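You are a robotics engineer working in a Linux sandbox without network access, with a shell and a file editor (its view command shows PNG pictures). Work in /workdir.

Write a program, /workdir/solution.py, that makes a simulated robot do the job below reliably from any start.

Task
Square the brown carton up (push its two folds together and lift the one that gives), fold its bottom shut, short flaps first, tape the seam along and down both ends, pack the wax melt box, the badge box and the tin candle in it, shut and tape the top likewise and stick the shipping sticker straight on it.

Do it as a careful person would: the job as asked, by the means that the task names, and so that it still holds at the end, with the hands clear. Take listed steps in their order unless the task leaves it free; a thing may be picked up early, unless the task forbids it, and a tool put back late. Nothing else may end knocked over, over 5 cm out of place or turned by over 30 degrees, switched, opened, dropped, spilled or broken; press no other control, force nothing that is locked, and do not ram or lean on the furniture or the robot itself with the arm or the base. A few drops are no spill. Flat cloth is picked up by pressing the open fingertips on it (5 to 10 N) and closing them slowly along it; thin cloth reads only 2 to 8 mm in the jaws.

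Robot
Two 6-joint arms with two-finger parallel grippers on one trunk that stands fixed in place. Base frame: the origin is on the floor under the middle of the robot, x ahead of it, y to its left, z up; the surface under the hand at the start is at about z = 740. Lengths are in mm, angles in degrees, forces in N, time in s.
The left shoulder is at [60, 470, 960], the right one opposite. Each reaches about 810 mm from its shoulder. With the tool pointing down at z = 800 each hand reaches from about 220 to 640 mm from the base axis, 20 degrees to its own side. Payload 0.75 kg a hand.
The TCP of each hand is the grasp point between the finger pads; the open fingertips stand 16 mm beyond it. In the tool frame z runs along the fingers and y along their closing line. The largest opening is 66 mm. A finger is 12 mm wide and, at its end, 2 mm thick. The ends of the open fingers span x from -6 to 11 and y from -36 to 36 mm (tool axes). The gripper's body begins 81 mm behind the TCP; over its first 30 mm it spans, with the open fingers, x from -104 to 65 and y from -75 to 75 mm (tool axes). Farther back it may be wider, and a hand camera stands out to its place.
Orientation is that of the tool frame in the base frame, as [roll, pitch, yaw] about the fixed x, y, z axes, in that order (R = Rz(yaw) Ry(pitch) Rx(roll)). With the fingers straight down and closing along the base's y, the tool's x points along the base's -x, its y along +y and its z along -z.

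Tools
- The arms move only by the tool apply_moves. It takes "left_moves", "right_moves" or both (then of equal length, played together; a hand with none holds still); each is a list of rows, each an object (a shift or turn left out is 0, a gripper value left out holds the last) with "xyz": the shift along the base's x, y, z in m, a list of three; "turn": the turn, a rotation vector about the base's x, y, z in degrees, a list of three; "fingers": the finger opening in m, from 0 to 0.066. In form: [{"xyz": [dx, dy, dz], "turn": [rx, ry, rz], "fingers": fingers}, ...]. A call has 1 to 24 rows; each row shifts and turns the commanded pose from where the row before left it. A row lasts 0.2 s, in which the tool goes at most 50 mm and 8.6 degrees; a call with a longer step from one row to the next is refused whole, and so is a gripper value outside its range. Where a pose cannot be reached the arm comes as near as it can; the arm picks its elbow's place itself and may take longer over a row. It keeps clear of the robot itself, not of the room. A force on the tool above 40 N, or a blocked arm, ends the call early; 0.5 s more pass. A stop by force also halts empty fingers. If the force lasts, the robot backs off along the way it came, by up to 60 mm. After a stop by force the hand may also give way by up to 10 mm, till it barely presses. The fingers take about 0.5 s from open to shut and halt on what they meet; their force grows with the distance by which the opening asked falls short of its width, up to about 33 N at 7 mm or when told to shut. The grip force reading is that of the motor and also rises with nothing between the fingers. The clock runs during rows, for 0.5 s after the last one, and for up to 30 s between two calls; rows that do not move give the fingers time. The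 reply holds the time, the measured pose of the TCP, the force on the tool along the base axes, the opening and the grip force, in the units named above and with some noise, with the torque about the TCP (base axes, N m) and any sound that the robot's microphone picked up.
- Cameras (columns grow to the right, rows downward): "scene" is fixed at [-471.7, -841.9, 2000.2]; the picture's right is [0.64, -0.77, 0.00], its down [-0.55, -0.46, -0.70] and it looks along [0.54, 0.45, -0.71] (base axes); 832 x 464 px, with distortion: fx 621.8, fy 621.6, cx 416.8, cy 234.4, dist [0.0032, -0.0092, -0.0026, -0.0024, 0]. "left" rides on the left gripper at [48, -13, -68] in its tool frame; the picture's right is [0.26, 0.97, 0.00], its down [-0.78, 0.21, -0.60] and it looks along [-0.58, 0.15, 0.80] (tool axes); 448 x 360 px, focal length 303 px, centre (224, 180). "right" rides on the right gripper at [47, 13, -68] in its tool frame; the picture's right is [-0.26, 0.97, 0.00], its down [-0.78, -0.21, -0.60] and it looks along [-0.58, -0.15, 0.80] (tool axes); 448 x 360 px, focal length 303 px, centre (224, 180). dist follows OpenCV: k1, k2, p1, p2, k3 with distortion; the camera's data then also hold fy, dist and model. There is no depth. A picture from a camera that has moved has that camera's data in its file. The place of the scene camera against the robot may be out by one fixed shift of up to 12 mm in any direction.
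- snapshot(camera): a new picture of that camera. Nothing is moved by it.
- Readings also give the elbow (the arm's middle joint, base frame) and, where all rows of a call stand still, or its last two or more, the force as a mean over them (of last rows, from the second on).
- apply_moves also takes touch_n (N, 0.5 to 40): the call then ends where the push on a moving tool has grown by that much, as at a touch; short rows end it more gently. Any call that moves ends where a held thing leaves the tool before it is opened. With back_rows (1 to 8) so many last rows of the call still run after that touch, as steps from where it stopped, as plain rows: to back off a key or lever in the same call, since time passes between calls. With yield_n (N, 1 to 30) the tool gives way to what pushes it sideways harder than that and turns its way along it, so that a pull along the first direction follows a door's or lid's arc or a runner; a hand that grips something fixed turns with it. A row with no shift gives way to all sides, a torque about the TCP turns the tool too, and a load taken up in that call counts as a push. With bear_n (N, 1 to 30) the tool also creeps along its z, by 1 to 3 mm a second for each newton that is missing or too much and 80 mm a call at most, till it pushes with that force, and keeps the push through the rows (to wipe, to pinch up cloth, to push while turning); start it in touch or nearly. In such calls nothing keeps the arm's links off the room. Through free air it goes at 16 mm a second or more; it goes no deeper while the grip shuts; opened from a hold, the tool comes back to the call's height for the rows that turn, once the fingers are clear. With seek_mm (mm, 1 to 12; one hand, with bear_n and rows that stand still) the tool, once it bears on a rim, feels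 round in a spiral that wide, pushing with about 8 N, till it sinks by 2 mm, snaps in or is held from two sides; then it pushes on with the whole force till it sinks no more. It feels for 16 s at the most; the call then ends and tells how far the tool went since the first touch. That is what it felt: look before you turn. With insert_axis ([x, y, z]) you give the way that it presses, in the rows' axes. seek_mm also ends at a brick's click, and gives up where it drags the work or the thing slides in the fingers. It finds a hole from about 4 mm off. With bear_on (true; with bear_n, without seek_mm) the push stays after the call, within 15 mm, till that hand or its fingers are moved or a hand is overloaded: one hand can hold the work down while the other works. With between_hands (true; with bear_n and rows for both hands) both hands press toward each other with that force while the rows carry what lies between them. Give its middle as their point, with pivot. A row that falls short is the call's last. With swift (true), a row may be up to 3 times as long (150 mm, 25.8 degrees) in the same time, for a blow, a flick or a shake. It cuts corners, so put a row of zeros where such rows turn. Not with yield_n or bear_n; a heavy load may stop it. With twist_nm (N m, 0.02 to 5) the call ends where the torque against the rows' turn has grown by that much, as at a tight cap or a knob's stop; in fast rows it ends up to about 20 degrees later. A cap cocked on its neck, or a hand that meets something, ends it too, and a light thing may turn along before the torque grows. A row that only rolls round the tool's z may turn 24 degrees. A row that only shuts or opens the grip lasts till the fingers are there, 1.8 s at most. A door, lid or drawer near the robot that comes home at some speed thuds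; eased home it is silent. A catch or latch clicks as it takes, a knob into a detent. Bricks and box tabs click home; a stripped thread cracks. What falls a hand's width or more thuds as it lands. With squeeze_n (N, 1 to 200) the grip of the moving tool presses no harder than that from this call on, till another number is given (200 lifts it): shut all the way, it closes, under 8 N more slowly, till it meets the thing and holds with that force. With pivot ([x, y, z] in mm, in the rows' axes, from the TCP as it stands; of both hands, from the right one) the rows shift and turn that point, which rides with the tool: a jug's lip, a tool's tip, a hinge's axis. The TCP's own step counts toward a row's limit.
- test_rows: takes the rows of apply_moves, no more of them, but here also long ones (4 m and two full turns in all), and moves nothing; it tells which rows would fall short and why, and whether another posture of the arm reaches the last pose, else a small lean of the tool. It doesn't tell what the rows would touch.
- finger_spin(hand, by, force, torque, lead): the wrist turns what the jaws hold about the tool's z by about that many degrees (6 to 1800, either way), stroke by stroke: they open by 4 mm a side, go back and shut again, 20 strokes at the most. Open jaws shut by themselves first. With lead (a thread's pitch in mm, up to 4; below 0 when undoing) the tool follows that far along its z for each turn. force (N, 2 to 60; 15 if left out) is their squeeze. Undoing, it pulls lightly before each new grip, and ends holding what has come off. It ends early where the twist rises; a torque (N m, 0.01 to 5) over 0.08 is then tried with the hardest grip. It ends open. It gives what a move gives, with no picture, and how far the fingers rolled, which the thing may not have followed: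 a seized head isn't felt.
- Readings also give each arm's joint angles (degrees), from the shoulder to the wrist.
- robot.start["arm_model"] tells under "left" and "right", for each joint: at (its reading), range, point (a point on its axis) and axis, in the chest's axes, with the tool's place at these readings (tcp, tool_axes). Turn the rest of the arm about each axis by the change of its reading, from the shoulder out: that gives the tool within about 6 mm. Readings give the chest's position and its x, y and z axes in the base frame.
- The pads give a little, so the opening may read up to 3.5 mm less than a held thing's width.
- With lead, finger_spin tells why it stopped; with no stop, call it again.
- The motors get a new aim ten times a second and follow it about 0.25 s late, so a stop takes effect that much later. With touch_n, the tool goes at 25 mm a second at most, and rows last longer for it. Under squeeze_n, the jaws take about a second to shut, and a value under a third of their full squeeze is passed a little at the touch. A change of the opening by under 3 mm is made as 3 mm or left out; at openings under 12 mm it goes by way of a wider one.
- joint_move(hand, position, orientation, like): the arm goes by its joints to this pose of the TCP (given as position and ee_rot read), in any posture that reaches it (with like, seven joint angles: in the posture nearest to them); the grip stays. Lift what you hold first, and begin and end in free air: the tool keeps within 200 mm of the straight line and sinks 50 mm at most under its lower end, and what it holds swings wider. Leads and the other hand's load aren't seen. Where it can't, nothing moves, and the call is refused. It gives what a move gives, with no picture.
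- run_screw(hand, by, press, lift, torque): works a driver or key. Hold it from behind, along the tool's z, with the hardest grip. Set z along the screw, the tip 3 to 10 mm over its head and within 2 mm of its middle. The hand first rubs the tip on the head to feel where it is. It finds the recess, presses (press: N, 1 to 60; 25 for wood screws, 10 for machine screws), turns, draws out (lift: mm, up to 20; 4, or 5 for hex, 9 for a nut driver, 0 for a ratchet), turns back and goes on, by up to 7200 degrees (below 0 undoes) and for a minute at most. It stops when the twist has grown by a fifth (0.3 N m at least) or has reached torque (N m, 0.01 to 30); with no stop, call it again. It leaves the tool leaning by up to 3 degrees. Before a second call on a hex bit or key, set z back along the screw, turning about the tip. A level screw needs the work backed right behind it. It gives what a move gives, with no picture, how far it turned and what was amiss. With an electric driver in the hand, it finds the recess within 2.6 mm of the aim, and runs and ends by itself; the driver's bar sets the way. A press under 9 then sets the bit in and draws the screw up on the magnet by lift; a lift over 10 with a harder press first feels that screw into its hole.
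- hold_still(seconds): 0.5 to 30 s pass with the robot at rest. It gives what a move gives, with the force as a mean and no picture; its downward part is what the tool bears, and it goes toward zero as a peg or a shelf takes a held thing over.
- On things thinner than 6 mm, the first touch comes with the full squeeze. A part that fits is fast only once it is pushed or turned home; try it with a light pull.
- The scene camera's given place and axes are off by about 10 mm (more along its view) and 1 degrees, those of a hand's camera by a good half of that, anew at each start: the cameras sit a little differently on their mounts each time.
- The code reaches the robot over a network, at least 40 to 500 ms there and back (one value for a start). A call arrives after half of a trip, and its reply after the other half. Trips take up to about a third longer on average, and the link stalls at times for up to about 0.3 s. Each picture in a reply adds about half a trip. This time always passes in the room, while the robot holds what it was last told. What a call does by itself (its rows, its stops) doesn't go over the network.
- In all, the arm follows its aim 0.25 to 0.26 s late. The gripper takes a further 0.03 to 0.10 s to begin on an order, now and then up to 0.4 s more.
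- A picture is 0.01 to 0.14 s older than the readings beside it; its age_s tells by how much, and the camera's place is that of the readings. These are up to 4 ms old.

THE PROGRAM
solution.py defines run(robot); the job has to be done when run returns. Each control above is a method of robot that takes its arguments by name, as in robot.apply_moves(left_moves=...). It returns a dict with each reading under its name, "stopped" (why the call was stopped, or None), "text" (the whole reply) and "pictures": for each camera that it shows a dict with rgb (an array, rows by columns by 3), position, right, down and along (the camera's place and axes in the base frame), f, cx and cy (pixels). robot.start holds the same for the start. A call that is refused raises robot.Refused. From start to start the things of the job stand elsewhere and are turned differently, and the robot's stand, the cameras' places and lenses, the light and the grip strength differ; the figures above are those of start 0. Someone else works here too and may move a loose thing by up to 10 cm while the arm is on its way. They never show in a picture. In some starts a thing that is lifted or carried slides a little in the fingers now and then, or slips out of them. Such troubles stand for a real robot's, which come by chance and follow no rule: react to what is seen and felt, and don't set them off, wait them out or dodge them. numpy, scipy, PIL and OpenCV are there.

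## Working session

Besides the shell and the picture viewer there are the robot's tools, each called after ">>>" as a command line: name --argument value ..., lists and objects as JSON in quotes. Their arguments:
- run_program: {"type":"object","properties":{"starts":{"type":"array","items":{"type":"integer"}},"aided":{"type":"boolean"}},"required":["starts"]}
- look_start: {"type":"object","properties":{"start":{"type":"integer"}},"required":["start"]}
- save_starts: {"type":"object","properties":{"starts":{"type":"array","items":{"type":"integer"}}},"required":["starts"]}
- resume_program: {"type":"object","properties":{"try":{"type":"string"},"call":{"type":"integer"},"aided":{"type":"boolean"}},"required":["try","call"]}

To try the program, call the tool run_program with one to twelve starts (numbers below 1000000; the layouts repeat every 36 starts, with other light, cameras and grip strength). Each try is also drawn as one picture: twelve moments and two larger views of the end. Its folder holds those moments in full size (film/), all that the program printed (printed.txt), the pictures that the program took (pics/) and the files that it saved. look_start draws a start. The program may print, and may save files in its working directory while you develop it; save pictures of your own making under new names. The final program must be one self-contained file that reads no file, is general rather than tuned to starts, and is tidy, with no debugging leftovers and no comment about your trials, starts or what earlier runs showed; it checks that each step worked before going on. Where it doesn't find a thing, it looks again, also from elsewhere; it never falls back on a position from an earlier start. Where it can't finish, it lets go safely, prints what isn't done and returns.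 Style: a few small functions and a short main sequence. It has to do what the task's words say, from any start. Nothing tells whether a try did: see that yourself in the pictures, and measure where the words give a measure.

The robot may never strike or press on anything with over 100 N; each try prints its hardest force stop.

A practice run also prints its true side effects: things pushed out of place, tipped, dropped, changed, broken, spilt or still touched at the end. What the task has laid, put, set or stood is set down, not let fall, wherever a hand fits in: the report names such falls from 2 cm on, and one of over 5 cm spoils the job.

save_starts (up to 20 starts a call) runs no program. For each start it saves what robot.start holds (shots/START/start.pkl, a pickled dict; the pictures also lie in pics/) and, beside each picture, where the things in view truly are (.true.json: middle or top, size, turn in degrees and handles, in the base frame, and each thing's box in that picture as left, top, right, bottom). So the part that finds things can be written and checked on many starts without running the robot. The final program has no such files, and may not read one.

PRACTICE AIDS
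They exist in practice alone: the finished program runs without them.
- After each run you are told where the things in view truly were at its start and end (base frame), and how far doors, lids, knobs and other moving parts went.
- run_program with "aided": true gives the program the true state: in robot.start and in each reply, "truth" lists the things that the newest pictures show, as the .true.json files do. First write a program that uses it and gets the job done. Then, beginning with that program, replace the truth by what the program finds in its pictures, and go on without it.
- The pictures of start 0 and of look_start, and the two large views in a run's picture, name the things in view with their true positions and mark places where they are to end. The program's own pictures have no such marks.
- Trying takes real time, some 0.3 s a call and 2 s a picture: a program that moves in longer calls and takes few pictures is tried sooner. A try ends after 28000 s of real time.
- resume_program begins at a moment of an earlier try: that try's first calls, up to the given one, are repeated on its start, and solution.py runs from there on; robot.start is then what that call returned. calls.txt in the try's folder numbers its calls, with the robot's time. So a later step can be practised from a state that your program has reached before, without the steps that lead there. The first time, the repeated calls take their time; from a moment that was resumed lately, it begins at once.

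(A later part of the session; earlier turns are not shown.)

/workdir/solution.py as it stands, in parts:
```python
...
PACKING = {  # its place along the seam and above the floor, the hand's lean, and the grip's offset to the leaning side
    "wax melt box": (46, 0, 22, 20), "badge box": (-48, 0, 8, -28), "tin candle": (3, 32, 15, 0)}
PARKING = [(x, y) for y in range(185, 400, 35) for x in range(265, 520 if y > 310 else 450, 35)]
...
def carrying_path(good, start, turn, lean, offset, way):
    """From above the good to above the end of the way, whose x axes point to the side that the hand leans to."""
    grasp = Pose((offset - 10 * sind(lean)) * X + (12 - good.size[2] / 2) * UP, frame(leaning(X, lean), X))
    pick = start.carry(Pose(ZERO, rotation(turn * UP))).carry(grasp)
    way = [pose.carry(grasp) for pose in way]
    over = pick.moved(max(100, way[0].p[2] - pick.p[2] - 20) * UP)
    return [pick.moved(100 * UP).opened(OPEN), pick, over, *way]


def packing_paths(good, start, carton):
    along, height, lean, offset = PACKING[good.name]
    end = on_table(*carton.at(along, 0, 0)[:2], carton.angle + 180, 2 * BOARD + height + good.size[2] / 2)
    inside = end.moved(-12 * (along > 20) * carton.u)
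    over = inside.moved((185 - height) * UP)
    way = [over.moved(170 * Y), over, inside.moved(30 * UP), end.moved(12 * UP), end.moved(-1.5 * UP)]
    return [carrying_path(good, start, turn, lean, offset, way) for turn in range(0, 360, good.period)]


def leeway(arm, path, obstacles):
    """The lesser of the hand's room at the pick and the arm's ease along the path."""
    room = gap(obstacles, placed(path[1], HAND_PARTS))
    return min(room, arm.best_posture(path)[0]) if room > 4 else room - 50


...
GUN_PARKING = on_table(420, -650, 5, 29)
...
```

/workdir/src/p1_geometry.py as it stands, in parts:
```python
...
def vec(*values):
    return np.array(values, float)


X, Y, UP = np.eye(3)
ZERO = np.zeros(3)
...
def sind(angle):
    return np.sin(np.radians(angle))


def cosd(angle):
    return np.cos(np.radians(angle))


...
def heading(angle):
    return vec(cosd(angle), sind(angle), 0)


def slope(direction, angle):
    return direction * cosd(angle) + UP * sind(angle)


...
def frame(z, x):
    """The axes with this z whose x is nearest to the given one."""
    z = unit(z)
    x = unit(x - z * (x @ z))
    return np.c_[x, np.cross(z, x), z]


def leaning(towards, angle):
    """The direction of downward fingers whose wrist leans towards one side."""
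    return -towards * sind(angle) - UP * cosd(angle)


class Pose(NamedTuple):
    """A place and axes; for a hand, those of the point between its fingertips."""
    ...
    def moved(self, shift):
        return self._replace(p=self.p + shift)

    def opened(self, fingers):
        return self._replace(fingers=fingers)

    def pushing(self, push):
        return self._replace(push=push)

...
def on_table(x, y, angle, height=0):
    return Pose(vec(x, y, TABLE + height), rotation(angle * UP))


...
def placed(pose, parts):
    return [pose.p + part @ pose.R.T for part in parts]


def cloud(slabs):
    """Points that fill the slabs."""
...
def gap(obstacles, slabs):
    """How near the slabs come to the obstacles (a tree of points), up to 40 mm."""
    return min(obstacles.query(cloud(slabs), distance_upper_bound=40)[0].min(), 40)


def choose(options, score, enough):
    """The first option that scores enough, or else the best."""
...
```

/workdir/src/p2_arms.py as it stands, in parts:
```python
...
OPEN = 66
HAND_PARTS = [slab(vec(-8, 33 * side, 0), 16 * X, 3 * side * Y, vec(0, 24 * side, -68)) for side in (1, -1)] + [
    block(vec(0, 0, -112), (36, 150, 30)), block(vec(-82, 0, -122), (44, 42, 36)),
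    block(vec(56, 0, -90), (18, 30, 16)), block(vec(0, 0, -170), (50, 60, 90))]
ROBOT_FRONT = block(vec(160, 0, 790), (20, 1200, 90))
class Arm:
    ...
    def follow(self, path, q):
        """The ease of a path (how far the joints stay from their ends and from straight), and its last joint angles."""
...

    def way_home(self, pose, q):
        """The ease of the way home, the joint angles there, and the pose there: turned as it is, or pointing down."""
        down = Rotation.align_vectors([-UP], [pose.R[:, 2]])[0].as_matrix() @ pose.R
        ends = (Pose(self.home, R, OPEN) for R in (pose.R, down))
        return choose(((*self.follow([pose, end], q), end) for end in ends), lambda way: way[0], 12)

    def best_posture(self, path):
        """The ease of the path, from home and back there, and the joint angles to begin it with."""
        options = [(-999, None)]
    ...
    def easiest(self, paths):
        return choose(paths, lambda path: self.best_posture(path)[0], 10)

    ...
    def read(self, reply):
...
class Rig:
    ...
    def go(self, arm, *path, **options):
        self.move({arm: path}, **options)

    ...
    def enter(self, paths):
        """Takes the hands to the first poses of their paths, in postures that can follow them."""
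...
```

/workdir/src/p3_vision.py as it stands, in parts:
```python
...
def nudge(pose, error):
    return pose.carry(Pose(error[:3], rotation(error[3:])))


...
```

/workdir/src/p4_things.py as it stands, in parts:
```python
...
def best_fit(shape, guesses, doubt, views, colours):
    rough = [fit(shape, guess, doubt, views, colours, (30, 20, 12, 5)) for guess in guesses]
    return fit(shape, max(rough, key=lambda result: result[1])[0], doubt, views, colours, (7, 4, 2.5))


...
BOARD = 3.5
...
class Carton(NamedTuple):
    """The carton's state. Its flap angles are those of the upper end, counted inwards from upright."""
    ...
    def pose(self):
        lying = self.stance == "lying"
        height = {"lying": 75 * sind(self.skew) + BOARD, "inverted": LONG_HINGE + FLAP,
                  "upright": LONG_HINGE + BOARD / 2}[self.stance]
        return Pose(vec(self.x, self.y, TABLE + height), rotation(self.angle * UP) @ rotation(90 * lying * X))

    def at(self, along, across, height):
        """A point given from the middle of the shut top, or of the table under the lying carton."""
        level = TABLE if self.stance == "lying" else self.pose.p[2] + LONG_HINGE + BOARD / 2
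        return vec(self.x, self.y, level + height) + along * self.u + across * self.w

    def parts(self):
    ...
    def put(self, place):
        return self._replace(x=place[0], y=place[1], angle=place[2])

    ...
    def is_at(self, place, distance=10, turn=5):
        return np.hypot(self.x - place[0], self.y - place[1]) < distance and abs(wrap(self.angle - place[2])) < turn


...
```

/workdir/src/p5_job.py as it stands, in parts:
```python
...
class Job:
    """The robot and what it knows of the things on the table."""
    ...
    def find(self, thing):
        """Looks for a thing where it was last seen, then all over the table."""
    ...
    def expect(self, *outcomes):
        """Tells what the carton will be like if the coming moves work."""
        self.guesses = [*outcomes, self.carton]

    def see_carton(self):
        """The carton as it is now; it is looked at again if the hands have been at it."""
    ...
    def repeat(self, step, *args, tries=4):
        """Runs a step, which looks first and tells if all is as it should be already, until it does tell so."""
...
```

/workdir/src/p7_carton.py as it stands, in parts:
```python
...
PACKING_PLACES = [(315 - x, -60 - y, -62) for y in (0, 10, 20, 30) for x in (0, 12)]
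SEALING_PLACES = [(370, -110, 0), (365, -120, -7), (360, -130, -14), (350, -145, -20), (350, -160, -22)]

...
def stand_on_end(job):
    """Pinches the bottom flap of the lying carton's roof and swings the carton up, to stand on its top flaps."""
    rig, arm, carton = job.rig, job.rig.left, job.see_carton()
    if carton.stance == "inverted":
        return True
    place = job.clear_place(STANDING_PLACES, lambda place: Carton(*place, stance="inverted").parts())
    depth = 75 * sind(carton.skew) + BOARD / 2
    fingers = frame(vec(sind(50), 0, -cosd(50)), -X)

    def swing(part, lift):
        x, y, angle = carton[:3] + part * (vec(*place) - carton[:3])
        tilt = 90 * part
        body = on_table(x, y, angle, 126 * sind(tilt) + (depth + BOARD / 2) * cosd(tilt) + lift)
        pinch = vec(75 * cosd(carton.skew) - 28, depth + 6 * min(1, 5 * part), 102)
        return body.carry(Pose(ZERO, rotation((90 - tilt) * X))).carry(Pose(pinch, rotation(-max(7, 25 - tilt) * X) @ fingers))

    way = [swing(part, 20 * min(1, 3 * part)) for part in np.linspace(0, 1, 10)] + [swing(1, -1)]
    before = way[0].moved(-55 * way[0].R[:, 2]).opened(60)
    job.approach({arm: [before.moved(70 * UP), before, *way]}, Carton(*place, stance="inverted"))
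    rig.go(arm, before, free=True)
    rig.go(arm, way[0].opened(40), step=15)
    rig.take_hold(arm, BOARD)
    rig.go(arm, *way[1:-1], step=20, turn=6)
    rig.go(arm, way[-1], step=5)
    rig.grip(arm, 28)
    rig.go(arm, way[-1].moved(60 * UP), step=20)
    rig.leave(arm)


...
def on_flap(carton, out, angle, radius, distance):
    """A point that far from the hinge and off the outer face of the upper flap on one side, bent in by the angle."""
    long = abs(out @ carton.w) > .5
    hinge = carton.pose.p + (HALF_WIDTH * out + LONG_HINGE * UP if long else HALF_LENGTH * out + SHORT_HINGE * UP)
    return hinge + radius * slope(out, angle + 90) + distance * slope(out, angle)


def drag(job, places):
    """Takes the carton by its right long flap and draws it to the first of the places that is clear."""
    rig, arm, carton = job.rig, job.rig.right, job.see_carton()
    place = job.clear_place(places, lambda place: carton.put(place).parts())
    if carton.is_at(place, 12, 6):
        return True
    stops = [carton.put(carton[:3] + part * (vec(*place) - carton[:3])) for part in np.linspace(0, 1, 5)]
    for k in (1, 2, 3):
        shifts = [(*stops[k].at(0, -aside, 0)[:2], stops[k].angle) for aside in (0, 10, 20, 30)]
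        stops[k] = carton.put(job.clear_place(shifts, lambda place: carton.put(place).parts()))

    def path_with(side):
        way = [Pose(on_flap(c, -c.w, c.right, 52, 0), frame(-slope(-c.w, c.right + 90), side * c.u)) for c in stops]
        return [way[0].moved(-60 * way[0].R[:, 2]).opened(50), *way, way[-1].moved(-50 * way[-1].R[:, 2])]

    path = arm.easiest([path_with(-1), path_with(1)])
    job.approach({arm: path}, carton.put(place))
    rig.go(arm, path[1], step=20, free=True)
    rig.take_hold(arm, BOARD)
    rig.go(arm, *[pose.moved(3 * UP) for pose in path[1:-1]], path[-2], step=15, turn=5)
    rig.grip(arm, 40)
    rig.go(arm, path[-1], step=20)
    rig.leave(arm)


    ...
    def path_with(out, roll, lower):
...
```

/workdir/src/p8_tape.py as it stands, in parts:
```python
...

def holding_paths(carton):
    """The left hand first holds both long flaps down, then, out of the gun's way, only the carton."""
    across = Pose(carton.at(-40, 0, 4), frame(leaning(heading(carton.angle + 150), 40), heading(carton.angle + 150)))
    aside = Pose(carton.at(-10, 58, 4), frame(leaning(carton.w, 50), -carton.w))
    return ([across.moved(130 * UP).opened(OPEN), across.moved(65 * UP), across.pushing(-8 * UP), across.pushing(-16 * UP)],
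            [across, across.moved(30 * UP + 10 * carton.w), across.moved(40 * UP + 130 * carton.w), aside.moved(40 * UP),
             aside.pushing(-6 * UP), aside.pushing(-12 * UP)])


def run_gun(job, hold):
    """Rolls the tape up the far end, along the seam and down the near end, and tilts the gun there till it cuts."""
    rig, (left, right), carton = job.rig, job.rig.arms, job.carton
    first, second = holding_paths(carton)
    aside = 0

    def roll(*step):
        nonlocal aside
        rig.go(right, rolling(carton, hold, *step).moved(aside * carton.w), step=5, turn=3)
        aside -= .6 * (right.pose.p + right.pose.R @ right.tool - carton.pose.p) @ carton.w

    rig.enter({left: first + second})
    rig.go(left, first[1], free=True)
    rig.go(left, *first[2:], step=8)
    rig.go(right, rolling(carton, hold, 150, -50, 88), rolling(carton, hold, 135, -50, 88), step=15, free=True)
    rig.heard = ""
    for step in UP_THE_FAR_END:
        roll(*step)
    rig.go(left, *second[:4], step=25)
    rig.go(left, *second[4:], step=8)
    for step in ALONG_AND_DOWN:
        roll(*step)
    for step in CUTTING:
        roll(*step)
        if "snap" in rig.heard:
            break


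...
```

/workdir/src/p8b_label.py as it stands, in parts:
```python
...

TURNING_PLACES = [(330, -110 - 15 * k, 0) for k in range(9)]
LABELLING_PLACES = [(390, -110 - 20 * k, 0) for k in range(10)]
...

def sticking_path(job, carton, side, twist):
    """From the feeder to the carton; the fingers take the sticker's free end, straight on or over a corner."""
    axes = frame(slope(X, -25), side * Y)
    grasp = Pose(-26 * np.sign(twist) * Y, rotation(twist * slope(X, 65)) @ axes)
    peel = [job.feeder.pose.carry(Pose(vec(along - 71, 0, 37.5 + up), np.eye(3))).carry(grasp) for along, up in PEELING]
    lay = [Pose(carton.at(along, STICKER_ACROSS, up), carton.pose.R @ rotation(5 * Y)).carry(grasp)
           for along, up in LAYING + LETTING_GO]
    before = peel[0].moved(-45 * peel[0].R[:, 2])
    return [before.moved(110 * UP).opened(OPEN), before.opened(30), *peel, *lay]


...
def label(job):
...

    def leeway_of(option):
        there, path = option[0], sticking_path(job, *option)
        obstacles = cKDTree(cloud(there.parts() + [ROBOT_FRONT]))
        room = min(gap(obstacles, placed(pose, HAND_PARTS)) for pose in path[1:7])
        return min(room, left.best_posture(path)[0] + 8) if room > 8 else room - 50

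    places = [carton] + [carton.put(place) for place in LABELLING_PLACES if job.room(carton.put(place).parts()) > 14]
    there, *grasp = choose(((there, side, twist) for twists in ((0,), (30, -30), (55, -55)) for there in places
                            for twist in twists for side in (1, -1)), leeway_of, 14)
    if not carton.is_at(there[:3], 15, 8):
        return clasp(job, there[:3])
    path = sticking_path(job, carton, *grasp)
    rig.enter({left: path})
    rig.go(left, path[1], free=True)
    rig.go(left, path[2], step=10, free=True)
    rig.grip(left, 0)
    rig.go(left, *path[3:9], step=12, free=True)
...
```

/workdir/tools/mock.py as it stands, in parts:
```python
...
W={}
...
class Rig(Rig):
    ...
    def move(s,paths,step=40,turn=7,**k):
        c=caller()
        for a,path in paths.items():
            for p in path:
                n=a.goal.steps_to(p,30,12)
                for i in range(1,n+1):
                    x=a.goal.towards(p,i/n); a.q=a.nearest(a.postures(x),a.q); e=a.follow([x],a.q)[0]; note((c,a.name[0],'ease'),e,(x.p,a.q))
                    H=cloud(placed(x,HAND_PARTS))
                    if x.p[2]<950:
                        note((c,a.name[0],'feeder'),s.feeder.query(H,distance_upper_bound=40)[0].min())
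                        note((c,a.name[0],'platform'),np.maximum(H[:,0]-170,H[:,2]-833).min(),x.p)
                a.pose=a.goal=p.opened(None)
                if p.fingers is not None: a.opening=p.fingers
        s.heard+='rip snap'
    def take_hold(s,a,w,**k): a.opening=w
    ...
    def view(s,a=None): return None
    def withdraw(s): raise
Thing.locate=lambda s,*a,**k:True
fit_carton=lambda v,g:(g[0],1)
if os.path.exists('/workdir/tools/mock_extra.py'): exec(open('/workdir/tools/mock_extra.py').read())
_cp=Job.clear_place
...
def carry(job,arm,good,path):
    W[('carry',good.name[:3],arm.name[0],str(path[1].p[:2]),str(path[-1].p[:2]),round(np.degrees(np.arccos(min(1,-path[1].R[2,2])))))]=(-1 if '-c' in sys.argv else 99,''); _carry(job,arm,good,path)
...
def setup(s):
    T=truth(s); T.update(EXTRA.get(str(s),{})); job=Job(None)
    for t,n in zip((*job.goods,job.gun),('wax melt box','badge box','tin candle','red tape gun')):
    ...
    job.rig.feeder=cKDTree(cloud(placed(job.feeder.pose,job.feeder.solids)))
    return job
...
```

```bash
cd /workdir; cat > /tmp/l.py <<'E'
import sys; sys.argv=['x']; sys.path.insert(0,'tools')
src=open('tools/mock.py').read().split("if __name__")[0]; exec(src)
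j=setup(0); left=j.rig.left
for fl in (-42,-55):
  c=Carton(315,-60,-62,left=fl,right=fl,stance='upright'); ob=cKDTree(cloud(c.parts()))
  def test(good,along,height,turn,lean,offset,gz,across=0):
    end=on_table(*c.at(along,across,0)[:2],c.angle+turn,7+height+good.size[2]/2)
    grasp=Pose((offset-10*sind(lean))*X+(gz-good.size[2]/2)*UP,frame(leaning(X,lean),X))
    g=min(gap(ob,placed(end.carry(grasp).moved(z*UP),HAND_PARTS)) for z in range(0,180,10))
    return round(g),round(left.best_posture([end.carry(grasp).moved(150*UP),end.carry(grasp)])[0])
  wax,badge,candle=j.goods
  print('flare',fl)
  for gz in (12,18):
    print('gz',gz,'wax now',test(wax,46,0,180,22,20,gz),'badge now',test(badge,-48,0,180,8,-28,gz),'candle',test(candle,3,32,180,15,0,gz))
    for turn in (90,-90):
      r=sorted(((test(wax,18,0,turn,lean,off,gz),lean,off) for lean in (0,5,10,15,20) for off in (-30,-20,-10,0,10,20)),reverse=True)[:4]; print('  wax across',turn,r)
      r=sorted(((test(candle,2,32,turn,lean,0,gz),lean) for lean in (0,5,10,15,20)),reverse=True)[:3]; print('  candle',turn,r)
    for turn in (0,180):
      r=sorted(((test(badge,-58,0,turn,lean,off,gz),lean,off) for lean in (0,5,10,15,20,25) for off in (-28,-20,-10,0,10,20,28)),reverse=True)[:3]; print('  badge',turn,r)
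E
python3 /tmp/l.py
```

```text
flare -42
gz 12 wax now (1, 19) badge now (6, 19) candle (18, 22)
  wax across 90 [((10, -999), 20, -30), ((10, -999), 15, -20), ((6, -999), 10, -10), ((5, -999), 15, -30)]
  candle 90 [((18, -999), 5), ((12, -999), 0), ((10, -999), 10)]
  wax across -90 [((10, -999), 20, -30), ((10, -999), 15, -20), ((6, -999), 10, -10), ((5, -999), 15, -30)]
  candle -90 [((18, -999), 5), ((12, -999), 0), ((10, -999), 10)]
  badge 0 [((8, -2), 0, 0), ((8, -2), 0, -10), ((7, -3), 10, -20)]
  badge 180 [((8, 15), 0, -28), ((7, 23), 0, 10), ((4, 25), 0, 20)]
gz 18 wax now (3, 19) badge now (8, 20) candle (20, 23)
  wax across 90 [((12, -999), 20, -30), ((9, -999), 15, -20), ((9, -999), 15, -30), ((7, -999), 10, -10)]
  candle 90 [((22, -999), 5), ((17, -999), 0), ((14, -999), 10)]
  wax across -90 [((12, -999), 20, -30), ((9, -999), 15, -20), ((9, -999), 15, -30), ((7, -999), 10, -10)]
  candle -90 [((22, -999), 5), ((17, -999), 0), ((14, -999), 10)]
  badge 0 [((12, -2), 0, -10), ((11, -3), 5, -20), ((10, -2), 0, 0)]
  badge 180 [((10, 16), 0, -28), ((7, 24), 0, 10), ((4, 28), 10, 0)]
flare -55
gz 12 wax now (1, 19) badge now (7, 19) candle (18, 22)
  wax across 90 [((10, -999), 20, -30), ((10, -999), 15, -20), ((10, -999), 15, -30), ((10, -999), 10, -20)]
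  candle 90 [((25, -999), 0), ((21, -999), 5), ((12, -999), 10)]
  wax across -90 [((10, -999), 20, -30), ((10, -999), 15, -20), ((10, -999), 15, -30), ((10, -999), 10, -20)]
  candle -90 [((25, -999), 0), ((21, -999), 5), ((12, -999), 10)]
  badge 0 [((10, -2), 0, 0), ((10, -2), 0, -10), ((9, -3), 5, -10)]
  badge 180 [((10, 15), 0, -28), ((7, 23), 0, 10), ((4, 25), 0, 20)]
gz 18 wax now (3, 19) badge now (8, 20) candle (20, 23)
  wax across 90 [((12, -999), 20, -30), ((12, -999), 15, -30), ((12, -999), 10, -20), ((10, -999), 10, -30)]
  candle 90 [((28, -999), 0), ((26, -999), 5), ((17, -999), 10)]
  wax across -90 [((12, -999), 20, -30), ((12, -999), 15, -30), ((12, -999), 10, -20), ((10, -999), 10, -30)]
  candle -90 [((28, -999), 0), ((26, -999), 5), ((17, -999), 10)]
  badge 0 [((13, -3), 5, -20), ((12, -2), 0, -10), ((10, -2), 0, 0)]
  badge 180 [((10, 16), 0, -28), ((7, 24), 0, 10), ((4, 28), 10, 0)]
```

```bash
cd /workdir; cat > tools/ed.py <<'E'
def sub(f,a,b):
    import glob
    f=glob.glob(f'/workdir/src/{f}_*.py')[0] if '/' not in f else f
    s=open(f).read(); assert s.count(a)==1,(f,a[:60],s.count(a)); open(f,'w').write(s.replace(a,b))
def redo(f,name,new):
    """replace a top-level def/class (or indented method if name starts with spaces)"""
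    import glob,re
    f=glob.glob(f'/workdir/src/{f}_*.py')[0] if '/' not in f else f
    L=open(f).read().split('\n'); ind=len(name)-len(name.lstrip()); pre=' '*ind
    i=[k for k,l in enumerate(L) if l.startswith((pre+'def '+name.strip()+'(',pre+'class '+name.strip()))]; assert len(i)==1,(f,name,i); i=i[0]; j=i+1
    while j<len(L) and (not L[j].strip() or len(L[j])-len(L[j].lstrip())>ind): j+=1
    while not L[j-1].strip(): j-=1
    open(f,'w').write('\n'.join(L[:i]+(new.strip('\n').split('\n') if new else [])+L[j+(0 if new else 2-ind//4):]))
E
cat > /tmp/l.py <<'E'
import sys; sys.argv=['x']; sys.path.insert(0,'tools')
src=open('tools/mock.py').read().split("if __name__")[0]; exec(src)
j=setup(0); left=j.rig.left
for pl in ((315,-60,-62),(303,-90,-62),(320,-30,-62)):
  c=Carton(*pl,left=-48,right=-48,stance='upright'); ob=cKDTree(cloud(c.parts()))
  def test(good,along,height,turn,lean,offset,gz,across=0):
    end=on_table(*c.at(along,across,0)[:2],c.angle+turn,7+height+good.size[2]/2)
    grasp=Pose((offset-10*sind(lean))*X+(gz-good.size[2]/2)*UP,frame(leaning(X,lean),X))
    g=min(gap(ob,placed(end.carry(grasp).moved(z*UP),HAND_PARTS)) for z in range(0,180,10))
    e=round(left.best_posture([end.carry(grasp).moved((185-height)*UP),end.carry(grasp)])[0])
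    return round(min(g,e)),round(g),e
  wax,badge,candle=j.goods
  print(pl)
  for good,al,h,gz,offs in ((wax,46,0,18,(10,20,30,36)),(badge,-48,0,16,(-28,-20,-10,0,10)),(candle,3,32,18,(0,))):
      print('  ',good.name,sorted(((test(good,al,h,180,lean,off,gz),lean,off) for lean in range(0,26,3) for off in offs),reverse=True)[:4])
E
python3 /tmp/l.py
```

```text
(315, -60, -62)
   wax melt box [((9, 9, 12), 12, 36), ((8, 8, 18), 15, 36), ((8, 8, 17), 18, 20), ((8, 8, 16), 15, 30)]
   badge box [((10, 11, 10), 3, -28), ((10, 10, 18), 6, -28), ((8, 8, 16), 3, -20), ((7, 12, 7), 0, -20)]
   tin candle [((20, 20, 23), 15, 0), ((19, 19, 25), 18, 0), ((17, 21, 17), 12, 0), ((16, 16, 26), 21, 0)]
(303, -90, -62)
   wax melt box [((7, 7, 12), 18, 36), ((7, 7, 7), 18, 30), ((5, 5, 17), 21, 36), ((4, 4, 16), 21, 30)]
   badge box [((7, 7, 9), 9, -28), ((4, 4, 22), 6, 10), ((3, 3, 28), 18, 10), ((3, 3, 27), 15, 10)]
   tin candle [((17, 19, 17), 18, 0), ((16, 16, 22), 21, 0), ((13, 13, 23), 24, 0), ((9, 20, 9), 15, 0)]
(320, -30, -62)
   wax melt box [((9, 9, 22), 12, 36), ((8, 8, 23), 15, 36), ((8, 8, 22), 18, 20), ((8, 8, 22), 15, 30)]
   badge box [((12, 12, 21), 0, -20), ((12, 12, 19), 0, -28), ((11, 11, 21), 3, -28), ((10, 10, 23), 6, -28)]
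   tin candle [((21, 21, 26), 12, 0), ((20, 20, 28), 15, 0), ((19, 19, 29), 18, 0), ((16, 16, 30), 21, 0)]
```

```bash
cd /workdir; python3 - <<'E'
exec(open('tools/ed.py').read())
sub('p6','''"wax melt box": (46, 0, 22, 20), "badge box": (-48, 0, 8, -28), "tin candle": (3, 32, 15, 0)}''','''"wax melt box": (46, 0, 18, 24), "badge box": (-48, 0, 7, -26), "tin candle": (2, 32, 16, 0)}''')
sub('p6','''(12 - good.size[2] / 2) * UP''','''(good.size[2] / 2 - 14) * UP''')
redo('p6','packing_paths','''
def packed_pose(good, carton):
    along, height = PACKING[good.name][:2]
    return on_table(*carton.at(along, 0, 0)[:2], carton.angle + 180, 2 * BOARD + height + good.size[2] / 2)


def packing_paths(good, start, carton):
    along, height, lean, offset = PACKING[good.name]
    end = packed_pose(good, carton)
    inside = end.moved(-10 * (along > 20) * carton.u)
    over = inside.moved((185 - height) * UP)
    way = [over.moved(170 * Y), over, inside.moved(30 * UP), end.moved(12 * UP), end.moved(-1.5 * UP)]
    return [carrying_path(good, start, turn, lean, offset, way) for turn in range(0, 360, good.period)]
''')
redo('p6','pack','''
def is_packed(job, good):
    carton = job.carton
    views = look(job.rig, job.rig.left, carton.at(-25, 0, 240), carton.pose.p)
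    inside = packed_pose(good, carton)
    numbers, quality = best_fit(lambda n: placed(nudge(inside, vec(*n[:2], 0, 0, 0, n[2])), good.parts), [ZERO],
                                (20, 20, 20), views, good.colours)
    return quality > .3


def pack(job, good):
    left = job.rig.left
    if good in job.packed:
        if is_packed(job, good):
            return True
        job.packed.remove(good)
    job.repeat(drag, PACKING_PLACES)
    job.find(good)
    obstacles = job.obstacles(but=good)
    path = choose(packing_paths(good, good.pose, job.carton), lambda path: leeway(left, path, obstacles), 12)
    job.packed.append(good)
    job.expect()
    carry(job, left, good, path)
''')
E
cat > tools/mock_extra.py <<'E'
look=lambda *a,**k:[]
see_hold=lambda job,hold:hold
is_taped=lambda job:min(job.carton.left,job.carton.right)>80
is_packed=lambda job,good:True
Job.find=lambda s,t:None
def _see(s):
    if s.guesses: s.carton,s.guesses=s.guesses[0],[]
    return s.carton
Job.see_carton=_see
sticker_on=lambda job:getattr(job,'stuck',None)
_label=label
def label(job):
    p=job.see_carton()[:3]; r=_label(job)
    if job.see_carton()[:3]==p: job.stuck=1
    else: W[('label','place',str(np.round(job.carton[:3])))]=(0,'')
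    return r
_clasp=clasp
def clasp(job,place,turning=False):
    if not turning: W[('shift','place',str(np.round(place)))]=(0,'')
    _clasp(job,place,turning)
_sp=sticking_path
def sticking_path(job,c,side,twist):
    W[('twist','','')]=(0 if twist else 1,twist); return _sp(job,c,side,twist)
E
sed -i 's/    def withdraw(s): raise/    def back_off(s,*arms):\n        if len(arms)>1: raise\n        super().back_off(*arms)/; s/a.pose=a.goal=p.opened(None)/a.pose=a.goal=p.opened(None)/; s/if p.fingers is not None: a.opening=p.fingers/if p.fingers: a.opening=p.fingers/' tools/mock.py; sed -i "s/s.heard+='rip snap'/s.heard+='rip '+'snap'*(abs(s.right.pose.R[2,0])>.78)/" tools/mock.py; python3 tools/mock.py 0 33 -v
```

```text
0 FAIL clear_the_bench PS[1:]: step(job)
                           ~~~~^^^^^
  File "<string>", line 1597, in clear_the_bench
  File "<string>", line 935, in repeat
  File "<string>", line 1344, in slide_gun
  File "<string>", line 1322, in grasp_gun
  File "<string>", line 401, in enter
  File "/workdir/tools/mock.py", line 34, in move
    s.heard+='rip '+'snap'*(abs(s.right.pose.R[2,0])>.78)
                    ~~~~~~^^~~~~~~~~~~~~~~~~~~~~~~~~~~~~~
TypeError: can't multiply sequence by non-int of type 'numpy.bool'

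0 0s
33 FAIL clear_the_bench PS[1:]: step(job)
                           ~~~~^^^^^
  File "<string>", line 1597, in clear_the_bench
  File "<string>", line 935, in repeat
  File "<string>", line 1344, in slide_gun
  File "<string>", line 1322, in grasp_gun
  File "<string>", line 401, in enter
  File "/workdir/tools/mock.py", line 34, in move
    s.heard+='rip '+'snap'*(abs(s.right.pose.R[2,0])>.78)
                    ~~~~~~^^~~~~~~~~~~~~~~~~~~~~~~~~~~~~~
TypeError: can't multiply sequence by non-int of type 'numpy.bool'

33 0s
```

```bash
cd /workdir; sed -i "s/'snap'\*(abs/'snap'*int(abs/" tools/mock.py; python3 tools/mock.py 0 33 -v | tr -s ' ' | tr -d '.' | awk '$4<14 || $3!="ease" && $4<25'
```

```text
0 3s 
 square_up l ease 9 (([375, -91, 754]), ([ 53, 54, 71, 51, 31, -166])) 
 stand_on_end l platform 19 [ 273 -182 895] 
 tape r ease 7 (([ 89, -91, 1015]), ([ 80, -11, 158, 168, 57, -46])) 
 tape l ease 11 (([ 330, -110, 1053]), ([ 74, 40, 36, -28, 74, 44])) 
 turn_over carton feeder 21 [ 330 -125 0] 
 turn_over r ease 3 (([ 360, -400, 1030]), ([ -25, 6, 121, -115, -102, 48])) 
 turn_over l feeder 18 
33 3s 
 park l ease 11 (([617, 133, 754]), ([ 37, 59, 56, -25, 43, 51])) 
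 square_up l ease 9 (([375, -91, 754]), ([ 53, 54, 71, 51, 31, -166])) 
 stand_on_end l platform 19 [ 273 -182 895] 
 tape r ease 7 (([ 89, -91, 1015]), ([ 80, -11, 158, 168, 57, -46])) 
 tape l ease 11 (([ 330, -110, 1053]), ([ 74, 40, 36, -28, 74, 44])) 
 turn_over r ease 3 (([ 360, -400, 1030]), ([ -25, 6, 121, -115, -102, 48])) 
```

```bash
cd /workdir; python3 tools/mock.py 33 -v | tr -s ' ' | tr -d '.' | tail -n +8; time tools/mockall > /tmp/all.txt; cat /tmp/all.txt | grep -v "turn_over r ease" | head -120
```

```text
 square_up r ease 35 (([ 375, -211, 855]), ([ 27, 13, 118, 38, 43, -0])) 
 stand_on_end l ease 14 (([264, -57, 992]), ([ 76, 13, 103, -65, 22, 7])) 
 stand_on_end l platform 19 [ 273 -182 895] 
 fold_short_flaps l ease 14 (([285, -6, 968]), ([ 66, 12, 97, -3, 36, 161])) 
 fold_short_flaps r ease 26 (([ 360, -400, 1030]), ([ -6, 1, 99, 29, 100, 56])) 
 drag r ease 37 (([ 370, -187, 1019]), ([42, 12, 79, 0, 89, 42])) 
 shut_flaps l ease 25 (([ 370, -52, 1053]), ([ 52, 31, 50, 22, 71, 140])) 
 shut_flaps r ease 39 (([ 370, -129, 924]), ([ 35, 11, 108, 40, 47, 101])) 
 tape r ease 7 (([ 89, -91, 1015]), ([ 80, -11, 158, 168, 57, -46])) 
 tape l ease 11 (([ 330, -110, 1053]), ([ 74, 40, 36, -28, 74, 44])) 
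 turn_over l ease 20 (([330, -30, 791]), ([ 47, 50, 105, -50, -61, 19])) 
 turn_over r ease 3 (([ 360, -400, 1030]), ([ -25, 6, 121, -115, -102, 48])) 
 open_out l ease 27 (([330, -55, 972]), ([ 59, 36, 52, 10, 75, 148])) 
 open_out r ease 36 (([ 330, -240, 868]), ([ 30, 3, 125, 25, 44, 103]))
0 FAIL fill the right arm cannot follow its path
0 4s 
 turn_over place [ 330 -125 0] 0 
1 FAIL fill the right arm cannot follow its path
1 4s 
2 FAIL fill the right arm cannot follow its path
2 4s 
 park l feeder 7 
3 FAIL fill the right arm cannot follow its path
3 5s 
 turn_over place [ 330 -185 0] 0 
 shift place [ 330 -185 0] 0 
4 FAIL fill the right arm cannot follow its path
4 4s 
5 FAIL fill the right arm cannot follow its path
5 3s 
6 FAIL fill the right arm cannot follow its path
6 3s 
 shift place [ 330 -110 0] 0 
7 FAIL fill the right arm cannot follow its path
7 3s 
 turn_over place [ 330 -155 0] 0 
 shift place [ 330 -155 0] 0 
8 FAIL shut_bottom the left arm cannot follow its path
8 2s 
 park l platform 1 [231 -15 758] 
 slide_flat place [ 340 -357 -90] 0 
 square_up l ease 0 (([ 340, -176, 744]), ([ 62, 70, 37, 24, 43, -132])) 
 drag place [ 350 -145 -20] 0 
9 FAIL fill the right arm cannot follow its path
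9 5s 
 slide_flat place [ 370 -291 -90] 0 
 turn_over place [ 330 -170 0] 0 
10 FAIL fill the right arm cannot follow its path
10 3s 
11 FAIL fill the right arm cannot follow its path
11 3s 
12 FAIL fill the right arm cannot follow its path
12 3s 
 park l feeder 9 
13 FAIL fill the right arm cannot follow its path
13 5s 
 slide_flat place [ 350 -335 -90] 0 
 drag place [ 360 -130 -14] 0 
 tape r ease -42 (([ 92, -44, 1121]), ([ 95, -20, 138, 217, 34, -84])) 
 drag place [ 324 -107 -16] 0 
14 FAIL fill the right arm cannot follow its path
14 4s 
15 FAIL fill the right arm cannot follow its path
15 3s 
16 FAIL fill the right arm cannot follow its path
16 3s 
17 FAIL fill the right arm cannot follow its path
17 2s 
18 FAIL fill the right arm cannot follow its path
18 2s 
19 FAIL fill the right arm cannot follow its path
19 2s 
20 FAIL fill the right arm cannot follow its path
20 3s 
 slide_flat place [ 355 -324 -90] 0 
 drag place [ 360 -130 -14] 0 
 tape r ease -42 (([ 92, -44, 1121]), ([ 95, -20, 138, 217, 34, -84])) 
21 FAIL fill the right arm cannot follow its path
21 2s 
22 FAIL fill the right arm cannot follow its path
22 3s 
23 FAIL fill the right arm cannot follow its path
23 3s 
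 park r feeder 4 
24 FAIL flare the left arm cannot follow its path
24 4s 
 park l feeder 9 
 turn_over carton feeder 2 [ 330 -215 0] 
 turn_over place [ 330 -215 0] 0 
 shift place [ 330 -215 0] 0 
 turn_over l feeder 2 
25 FAIL fill the right arm cannot follow its path
25 2s 
26 FAIL fill the right arm cannot follow its path
26 3s 
27 FAIL fill the right arm cannot follow its path
27 2s 
28 FAIL fill the right arm cannot follow its path
28 2s 
29 FAIL fill the right arm cannot follow its path
29 2s 
30 FAIL fill the right arm cannot follow its path
30 2s 
 slide_flat r ease 2 (([426, -3, 831]), ([ 52, 62, 27, 0, 90, -36])) 
31 FAIL fill the right arm cannot follow its path
31 4s 
32 FAIL fill the right arm cannot follow its path
32 5s 
33 FAIL fill the right arm cannot follow its path
33 2s 
34 FAIL fill the right arm cannot follow its path
34 5s 
35 FAIL fill the right arm cannot follow its path
35 5s 
real	1m2.997s
user	1m56.646s
sys	0m0.190s
```

```bash
cd /workdir; python3 - <<'E'
exec(open('tools/ed.py').read())
sub('p7','''    def path_with(side):
        way = [Pose(on_flap(c, -c.w, c.right, 52, 0), frame(-slope(-c.w, c.right + 90), side * c.u)) for c in stops]
''','''    def path_with(tilt, side):
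        way = [Pose(on_flap(c, -c.w, c.right, 52, 0) + 1.5 * tilt * c.u,
                    frame(-slope(-c.w, c.right + 90) * cosd(tilt) - c.u * sind(tilt), side * c.u)) for c in stops]
''')
sub('p7','''arm.easiest([path_with(-1), path_with(1)])''','''arm.easiest(path_with(tilt, side) for tilt in (0, 20, 35) for side in (-1, 1))''')
redo('p8','holding_paths','''
def holding_paths(carton, lean):
    """The left hand first holds both long flaps down, then, out of the gun's way, only the carton."""
    back = heading(carton.angle + 150)
    across = Pose(carton.at(-40, 0, 4), frame(leaning(back, lean), back))
    aside = Pose(carton.at(-10, 58, 4), frame(leaning(carton.w, 50), -carton.w))
    return [across.moved(110 * UP + 70 * carton.w).opened(OPEN), across.moved(62 * UP),
            across.pushing(-8 * UP), across.pushing(-16 * UP),
            across, across.moved(30 * UP + 10 * carton.w), across.moved(40 * UP + 130 * carton.w), aside.moved(40 * UP),
            aside.pushing(-6 * UP), aside.pushing(-12 * UP)]
''')
sub('p8','''    first, second = holding_paths(carton)
''','''    holding = left.easiest(holding_paths(carton, lean) for lean in (40, 45, 50))
''')
sub('p8','''    rig.enter({left: first + second})
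    rig.go(left, first[1], free=True)
    rig.go(left, *first[2:], step=8)
''','''    rig.enter({left: holding})
    rig.go(left, holding[1], free=True)
    rig.go(left, *holding[2:4], step=8)
''')
sub('p8','''    rig.go(left, *second[:4], step=25)
    rig.go(left, *second[4:], step=8)
''','''    rig.go(left, *holding[4:8], step=25)
    rig.go(left, *holding[8:], step=8)
''')
E
cat > /tmp/l.py <<'E'
import sys; sys.argv=['x']; sys.path.insert(0,'tools')
src=open('tools/mock.py').read().split("if __name__")[0]; exec(src)
def trial(f,c,*a):
    j=setup(33); j.gun.pose=GUN_PARKING; j.carton=c; W.clear()
    try: f(j,*a)
    except Trouble as e: return 'X'+str(e)[4:5]
    g=lambda h,k:min([v[0] for kk,v in W.items() if kk[1]==h and kk[2]==k] or [99])
    return f"{g('l','ease')},{g('r','ease')}"+(f" p{min(g('l','platform'),g('r','platform'))}" if min(g('l','platform'),g('r','platform'))<20 else '')
for pl in [(x,y,a) for a in (0,-6,6) for x in (370,350,390) for y in (-110,-140,-170)]:
    inv=Carton(*pl,near=88,far=88,stance='inverted'); up=inv._replace(stance='upright',left=-42,right=-42)
    print(pl,'long',trial(fold_long_flaps,inv),trial(fold_long_flaps,up),'| tape',trial(tape,inv._replace(left=52,right=52)),trial(tape,up._replace(left=52,right=52)),'| drag',trial(drag,up.put(PACKING_PLACES[0]),[pl]))
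E
python3 /tmp/l.py
```

```text
(370, -110, 0) long 25,39 25,30 | tape 28,7 23,5 p19 | drag 99,17
(370, -140, 0) long 22,40 19,31 | tape 11,10 18,7 p19 | drag 99,17
(370, -170, 0) long 18,40 11,33 | tape 9,10 12,7 p19 | drag 99,17
(350, -110, 0) long 31,37 26,28 | tape 26,-1 21,-2 p19 | drag 99,17
(350, -140, 0) long 18,39 22,29 | tape 15,0 20,-1 p19 | drag 99,17
(350, -170, 0) long 13,40 15,31 | tape 12,1 13,0 p19 | drag 99,17
(390, -110, 0) long 18,40 22,32 | tape 26,15 23,12 | drag 99,17
(390, -140, 0) long 14,40 16,33 | tape 17,16 17,14 | drag 99,17
(390, -170, 0) long 9,40 11,35 | tape 4,11 12,8 | drag 99,17
(370, -110, -6) long 18,34 23,25 | tape 28,-12 18,-9 p19 | drag 99,17
(370, -140, -6) long 13,36 17,26 | tape 20,-11 21,-9 p19 | drag 99,17
(370, -170, -6) long 7,38 12,28 | tape 10,-10 14,-8 p19 | drag 99,17
(350, -110, -6) long 25,33 26,23 | tape 29,-24 19,-17 p19 | drag 99,17
(350, -140, -6) long 21,34 20,25 | tape 23,-27 22,-18 p19 | drag 99,17
(350, -170, -6) long 16,36 12,26 | tape 14,-32 15,-20 p19 | drag 99,17
(390, -110, -6) long 20,36 20,27 | tape 28,-2 18,-2 | drag 99,17
(390, -140, -6) long 15,38 13,28 | tape 16,0 20,-1 | drag 99,17
(390, -170, -6) long Xl 10,30 | tape 17,3 14,2 | drag 99,17
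(370, -110, 6) long 28,36 21,34 | tape 21,16 16,14 | drag 99,16
(370, -140, 6) long 17,36 19,34 | tape 18,11 14,9 | drag 99,15
(370, -170, 6) long 13,36 14,34 | tape Xl 7,4 | drag 99,14
(350, -110, 6) long 27,36 19,33 | tape 18,15 15,13 p19 | drag 99,17
(350, -140, 6) long 23,36 17,34 | tape 12,10 14,7 p19 | drag 99,17
(350, -170, 6) long 20,36 16,34 | tape Xl 9,2 p19 | drag 99,17
(390, -110, 6) long 24,36 23,34 | tape 17,18 18,16 | drag 99,12
(390, -140, 6) long 21,36 18,34 | tape 15,13 10,11 | drag 99,11
(390, -170, 6) long 18,36 14,34 | tape Xa 2,6 | drag 99,10
```

```bash
cd /workdir; python3 - <<'E'
exec(open('tools/ed.py').read())
sub('p7','''[(370, -110, 0), (365, -120, -7), (360, -130, -14), (350, -145, -20), (350, -160, -22)]''','''[(378, -110 - 12 * k, 2) for k in range(6)]''')
sub('p7','''carton.is_at(place, 12, 6)''','''carton.is_at(place, 12, 4)''')
sub('p8b','''[(330, -110 - 15 * k, 0) for k in range(9)]''','''[(330, -110 - 20 * k, angle) for k in range(5) for angle in (2, 12, 20)]''')
E
cat > /tmp/l.py <<'E'
import sys; sys.argv=['x']; sys.path.insert(0,'tools')
src=open('tools/mock.py').read().split("if __name__")[0]; exec(src)
def trial(f,c,*a):
    j=setup(33); j.gun.pose=GUN_PARKING; j.carton=c; W.clear()
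    try: f(j,*a)
    except Trouble as e: return 'X'+str(e)[4:5]
    g=lambda h,k:min([v[0] for kk,v in W.items() if kk[1]==h and kk[2]==k] or [99])
    return f"{g('l','ease')},{g('r','ease')}"+(f" p{min(g('l','platform'),g('r','platform'))}" if min(g('l','platform'),g('r','platform'))<20 else '')
for pl in TURNING_PLACES:
    inv=Carton(*SEALING_PLACES[0],near=90,far=90,left=90,right=90,stance='inverted'); up=Carton(*pl,stance='upright')
    print(pl,'flip',trial(clasp,inv,pl,True),'shift',trial(clasp,inv,pl),'flip there',trial(clasp,inv.put(pl),pl,True),'flare',trial(open_out,up),'drag',trial(drag,up._replace(left=-42,right=-42),PACKING_PLACES))
E
python3 /tmp/l.py;  tools/mockall > /tmp/all.txt; cat /tmp/all.txt | grep -v "turn_over r ease [0-9]" | head -120
```

```text
(330, -110, 2) flip 21,1 shift 30,19 flip there 19,1 flare 25,38 drag 99,17
(330, -110, 12) flip Xr shift 22,16 flip there Xr flare 12,38 drag 99,14
(330, -110, 20) flip Xr shift 12,25 flip there Xl flare 27,35 drag 99,2
(330, -130, 2) flip 19,1 shift 30,18 flip there 19,1 flare 19,38 drag 99,17
(330, -130, 12) flip Xr shift 20,16 flip there Xr flare 11,38 drag 99,13
(330, -130, 20) flip Xr shift 11,25 flip there Xl flare 25,35 drag 99,3
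(330, -150, 2) flip 18,1 shift 30,18 flip there 18,1 flare 19,39 drag 99,17
(330, -150, 12) flip Xr shift 18,16 flip there Xr flare 12,38 drag 99,13
(330, -150, 20) flip Xr shift 9,25 flip there Xl flare 14,35 drag 99,3
(330, -170, 2) flip 17,1 shift 30,18 flip there 17,1 flare 19,40 drag 99,17
(330, -170, 12) flip Xr shift 16,16 flip there Xr flare 13,38 drag 99,12
(330, -170, 20) flip Xr shift 8,22 flip there Xl flare 15,35 drag 99,3
(330, -190, 2) flip 15,1 shift 28,18 flip there 15,1 flare 6,41 drag 99,17
(330, -190, 12) flip Xr shift 14,16 flip there Xr flare 14,38 drag 99,12
(330, -190, 20) flip Xr shift 7,20 flip there Xl flare 16,35 drag 99,3
0 FAIL flip the right arm cannot follow its path
0 3s 
 turn_over place [ 330 -110 12] 0 
1 6s 
2 5s 
 park l feeder 7 
3 FAIL flip the left arm cannot follow its path
3 3s 
 turn_over place [ 330 -130 20] 0 
 shift place [ 330 -130 20] 0 
4 5s 
5 4s 
6 4s 
 shift place [ 330 -110 2] 0 
7 FAIL flip the right arm cannot follow its path
7 3s 
 turn_over place [ 330 -110 12] 0 
 shift place [ 330 -110 12] 0 
8 5s 
 park l platform 1 [231 -15 758] 
 slide_flat place [ 340 -357 -90] 0 
 square_up l ease 0 (([ 340, -176, 744]), ([ 62, 70, 37, 24, 43, -132])) 
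 drag place [ 378 -170 2] 0 
 tape l ease 0 (([ 338, -171, 985]), ([ 77, 56, 25, -39, 66, 54])) 
 turn_over place [ 330 -170 2] 0 
 drag place [324 -94 -46] 0 
 drag place [ 342 -124 -30] 0 
 drag place [ 360 -152 -14] 0 
 twist 0 -30 
 label l platform 9 [ 301 -117 858]
9 6s 
 slide_flat place [ 370 -291 -90] 0 
 twist 0 -30 
 label l platform 9 [301 -57 858]
10 4s 
11 4s 
12 3s 
 park l feeder 9 
13 5s 
 slide_flat place [ 350 -335 -90] 0 
 drag place [ 378 -158 2] 0 
 drag place [ 324 -107 -14] 0 
 twist 0 -30 
 label l platform 9 [ 301 -105 858]
14 4s 
15 4s 
16 4s 
17 4s 
18 6s 
19 6s 
20 7s 
 slide_flat place [ 355 -324 -90] 0 
 drag place [ 378 -146 2] 0 
 twist 0 -30 
 label l platform 9 [301 -93 858]
21 4s 
22 5s 
23 5s 
 park r feeder 4 
24 FAIL flip the left arm cannot follow its path
24 3s 
 park l feeder 9 
 turn_over place [ 330 -170 20] 0 
 shift place [ 330 -170 20] 0 
25 4s 
 shift place [ 390 -130 0] 0 
 label place [ 390 -130 0] 0 
26 4s 
27 4s 
28 4s 
 pack l feeder 5 
29 3s 
30 5s 
 slide_flat r ease 2 (([426, -3, 831]), ([ 52, 62, 27, 0, 90, -36])) 
31 5s 
32 5s 
33 4s 
34 5s 
35 4s 
```

```bash
cd /workdir; python3 - <<'E'
exec(open('tools/ed.py').read())
redo('p2','    way_home','''
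    def way_home(self, pose, q):
        """The ease of the way home, the joint angles there, and the pose there: turned as it is, or more easily."""
        z = pose.R[:, 2]
        turns = (Rotation.align_vectors([aim], [z])[0].as_matrix() for aim in (z, -UP, z + .7 * X - .3 * UP))
        ends = (Pose(self.home, turn @ pose.R, OPEN) for turn in turns)
        return choose(((*self.follow([pose, end], q), end) for end in ends), lambda way: way[0], 12)
''')
sub('p8b','''((there, side, twist) for twists in ((0,), (30, -30), (55, -55)) for there in places
                            for twist in twists for side in (1, -1))''','''((there, side, twist) for there in places for twist in (0, 20, -20, 35, -35, 55, -55)
                            for side in (1, -1))''')
sub('p8b','''-26 * np.sign(twist) * Y''','''-np.clip(twist, -26, 26) * Y''')
E
python3 /tmp/l.py | cut -c1-70;  tools/mockall > /tmp/all.txt; cat /tmp/all.txt | grep -v " place \| park " | grep -B1 '^ \|FAIL' | grep -v '^--'| head -120; grep -c "label place" /tmp/all.txt
```

```text
(330, -110, 2) flip 21,18 shift 30,23 flip there 19,13 flare 25,38 dra
(330, -110, 12) flip 23,16 shift 22,16 flip there 8,15 p14 flare 12,38
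(330, -110, 20) flip 23,14 p10 shift 12,25 flip there Xl flare 27,35 d
(330, -130, 2) flip 19,17 shift 30,21 flip there 19,13 flare 19,38 dra
(330, -130, 12) flip 21,16 shift 20,16 flip there 8,13 p14 flare 11,38
(330, -130, 20) flip 22,12 p10 shift 11,25 flip there Xl flare 25,35 d
(330, -150, 2) flip 18,17 shift 30,18 flip there 18,12 flare 19,39 dra
(330, -150, 12) flip 20,15 shift 18,16 flip there 9,12 p14 flare 12,38
(330, -150, 20) flip 21,10 p10 shift 9,25 flip there Xl flare 14,35 dr
(330, -170, 2) flip 17,16 shift 30,18 flip there 17,12 flare 19,40 dra
(330, -170, 12) flip 19,14 shift 16,16 flip there 9,9 p14 flare 13,38 
(330, -170, 20) flip 19,8 p10 shift 8,22 flip there Xl flare 15,35 dra
(330, -190, 2) flip 15,16 shift 28,18 flip there 15,12 flare 6,41 drag
(330, -190, 12) flip 17,11 shift 14,16 flip there 10,7 p14 flare 14,38
(330, -190, 20) flip 18,6 p10 shift 7,20 flip there Xl flare 16,35 dra
2 4s 
3 FAIL flip the left arm cannot follow its path
8 5s 
 square_up l ease 0 (([ 340, -176, 744]), ([ 62, 70, 37, 24, 43, -132])) 
 tape l ease 0 (([ 338, -171, 985]), ([ 77, 56, 25, -39, 66, 54])) 
 twist 0 -20 
 label l platform 9 [ 301 -123 858]
9 6s 
 twist 0 -20 
 label l platform 9 [301 -63 858]
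13 5s 
 twist 0 -20 
 label l platform 9 [ 301 -111 858]
20 4s 
 twist 0 -20 
 label l platform 9 [301 -99 858]
23 5s 
24 FAIL flip the left arm cannot follow its path
25 4s 
 twist 0 -20 
 label l platform 9 [301 -63 858]
28 3s 
 pack l feeder 5 
30 4s 
 slide_flat r ease 2 (([426, -3, 831]), ([ 52, 62, 27, 0, 90, -36]))
0
```

```bash
cd /workdir; python3 - <<'E'
exec(open('tools/ed.py').read())
sub('p7','''[(378, -110 - 12 * k, 2) for k in range(6)]''','''[(378 - 1.6 * k, -110 - 12 * k, 2 - .4 * k) for k in range(6)]''')
sub('p8b','''[(330, -110 - 20 * k, angle) for k in range(5) for angle in (2, 12, 20)]
LABELLING_PLACES = [(390, -110 - 20 * k, 0) for k in range(10)]''','''[(x, -110 - 20 * k, angle) for x, angle in ((330, 2), (315, 8)) for k in range(5)]''')
sub('p8b','''    def leeway_of(option):
        there, path = option[0], sticking_path(job, *option)
        obstacles = cKDTree(cloud(there.parts() + [ROBOT_FRONT]))
        room = min(gap(obstacles, placed(pose, HAND_PARTS)) for pose in path[1:7])
        return min(room, left.best_posture(path)[0] + 8) if room > 8 else room - 50

    places = [carton] + [carton.put(place) for place in LABELLING_PLACES if job.room(carton.put(place).parts()) > 14]
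    there, *grasp = choose(((there, side, twist) for there in places for twist in (0, 20, -20, 35, -35, 55, -55)
                            for side in (1, -1)), leeway_of, 14)
    if not carton.is_at(there[:3], 15, 8):
        return clasp(job, there[:3])
    path = sticking_path(job, carton, *grasp)
''','''    obstacles = cKDTree(cloud(carton.parts() + [ROBOT_FRONT]))
    path = choose((sticking_path(job, side, twist) for twist in (0, -20, 20, -35, 35, -55, 55) for side in (1, -1)),
                  lambda path: leeway(left, path, obstacles, path[1:7]), 12)
''')
sub('p8b','''def sticking_path(job, carton, side, twist):''','''def sticking_path(job, side, twist):''')
sub('p8b','''    axes = frame(slope(X, -25), side * Y)
''','''    carton, axes = job.carton, frame(slope(X, -25), side * Y)
''')
redo('p6','leeway','''
def leeway(arm, path, obstacles, tight=None):
    """The lesser of the hand's room at the pick, or at the tight poses, and the arm's ease along the path."""
    room = min(gap(obstacles, placed(pose, HAND_PARTS)) for pose in tight or path[1:2])
    return min(room, arm.best_posture(path)[0]) if room > 4 else room - 50
''')
sub('/workdir/tools/mock_extra.py','''def sticking_path(job,c,side,twist):
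    W[('twist','','')]=(0 if twist else 1,twist); return _sp(job,c,side,twist)''','''def sticking_path(job,side,twist):
    W[('twist','','')]=(0 if twist else 1,twist); return _sp(job,side,twist)''')
E
tools/mockall > /tmp/all.txt; cat /tmp/all.txt | grep -v "slide_flat place \| park \|drag place\|label l platform 9" | grep -B1 '^ \|FAIL' | grep -v '^--\|^[0-9]* [0-9]*s $'| head -70; grep  "^[0-9]" /tmp/all.txt | wc -l
```

```text
 turn_over place [ 330 -130 2] 0 
 turn_over place [ 330 -190 2] 0 
 shift place [ 330 -190 2] 0 
 twist 0 55 
 label l platform -35 [252 223 825]
 shift place [ 330 -110 2] 0 
 turn_over place [ 330 -170 2] 0 
 shift place [ 330 -170 2] 0 
 square_up l ease 0 (([ 340, -176, 744]), ([ 62, 70, 37, 24, 43, -132])) 
 turn_over place [ 330 -170 2] 0 
 twist 0 -20 
 label l platform 7 [ 295 -120 858]
 twist 0 -20 
 twist 0 -20 
 label l platform 8 [ 296 -109 858]
 twist 0 -20 
 label l platform 8 [298 -97 858]
 turn_over place [ 315 -190 8] 0 
 shift place [ 315 -190 8] 0 
 twist 0 -55 
 label l platform 7 [278 157 865]
 twist 0 -20 
 pack l feeder 5 
 slide_flat r ease 2 (([426, -3, 831]), ([ 52, 62, 27, 0, 90, -36]))
15
```

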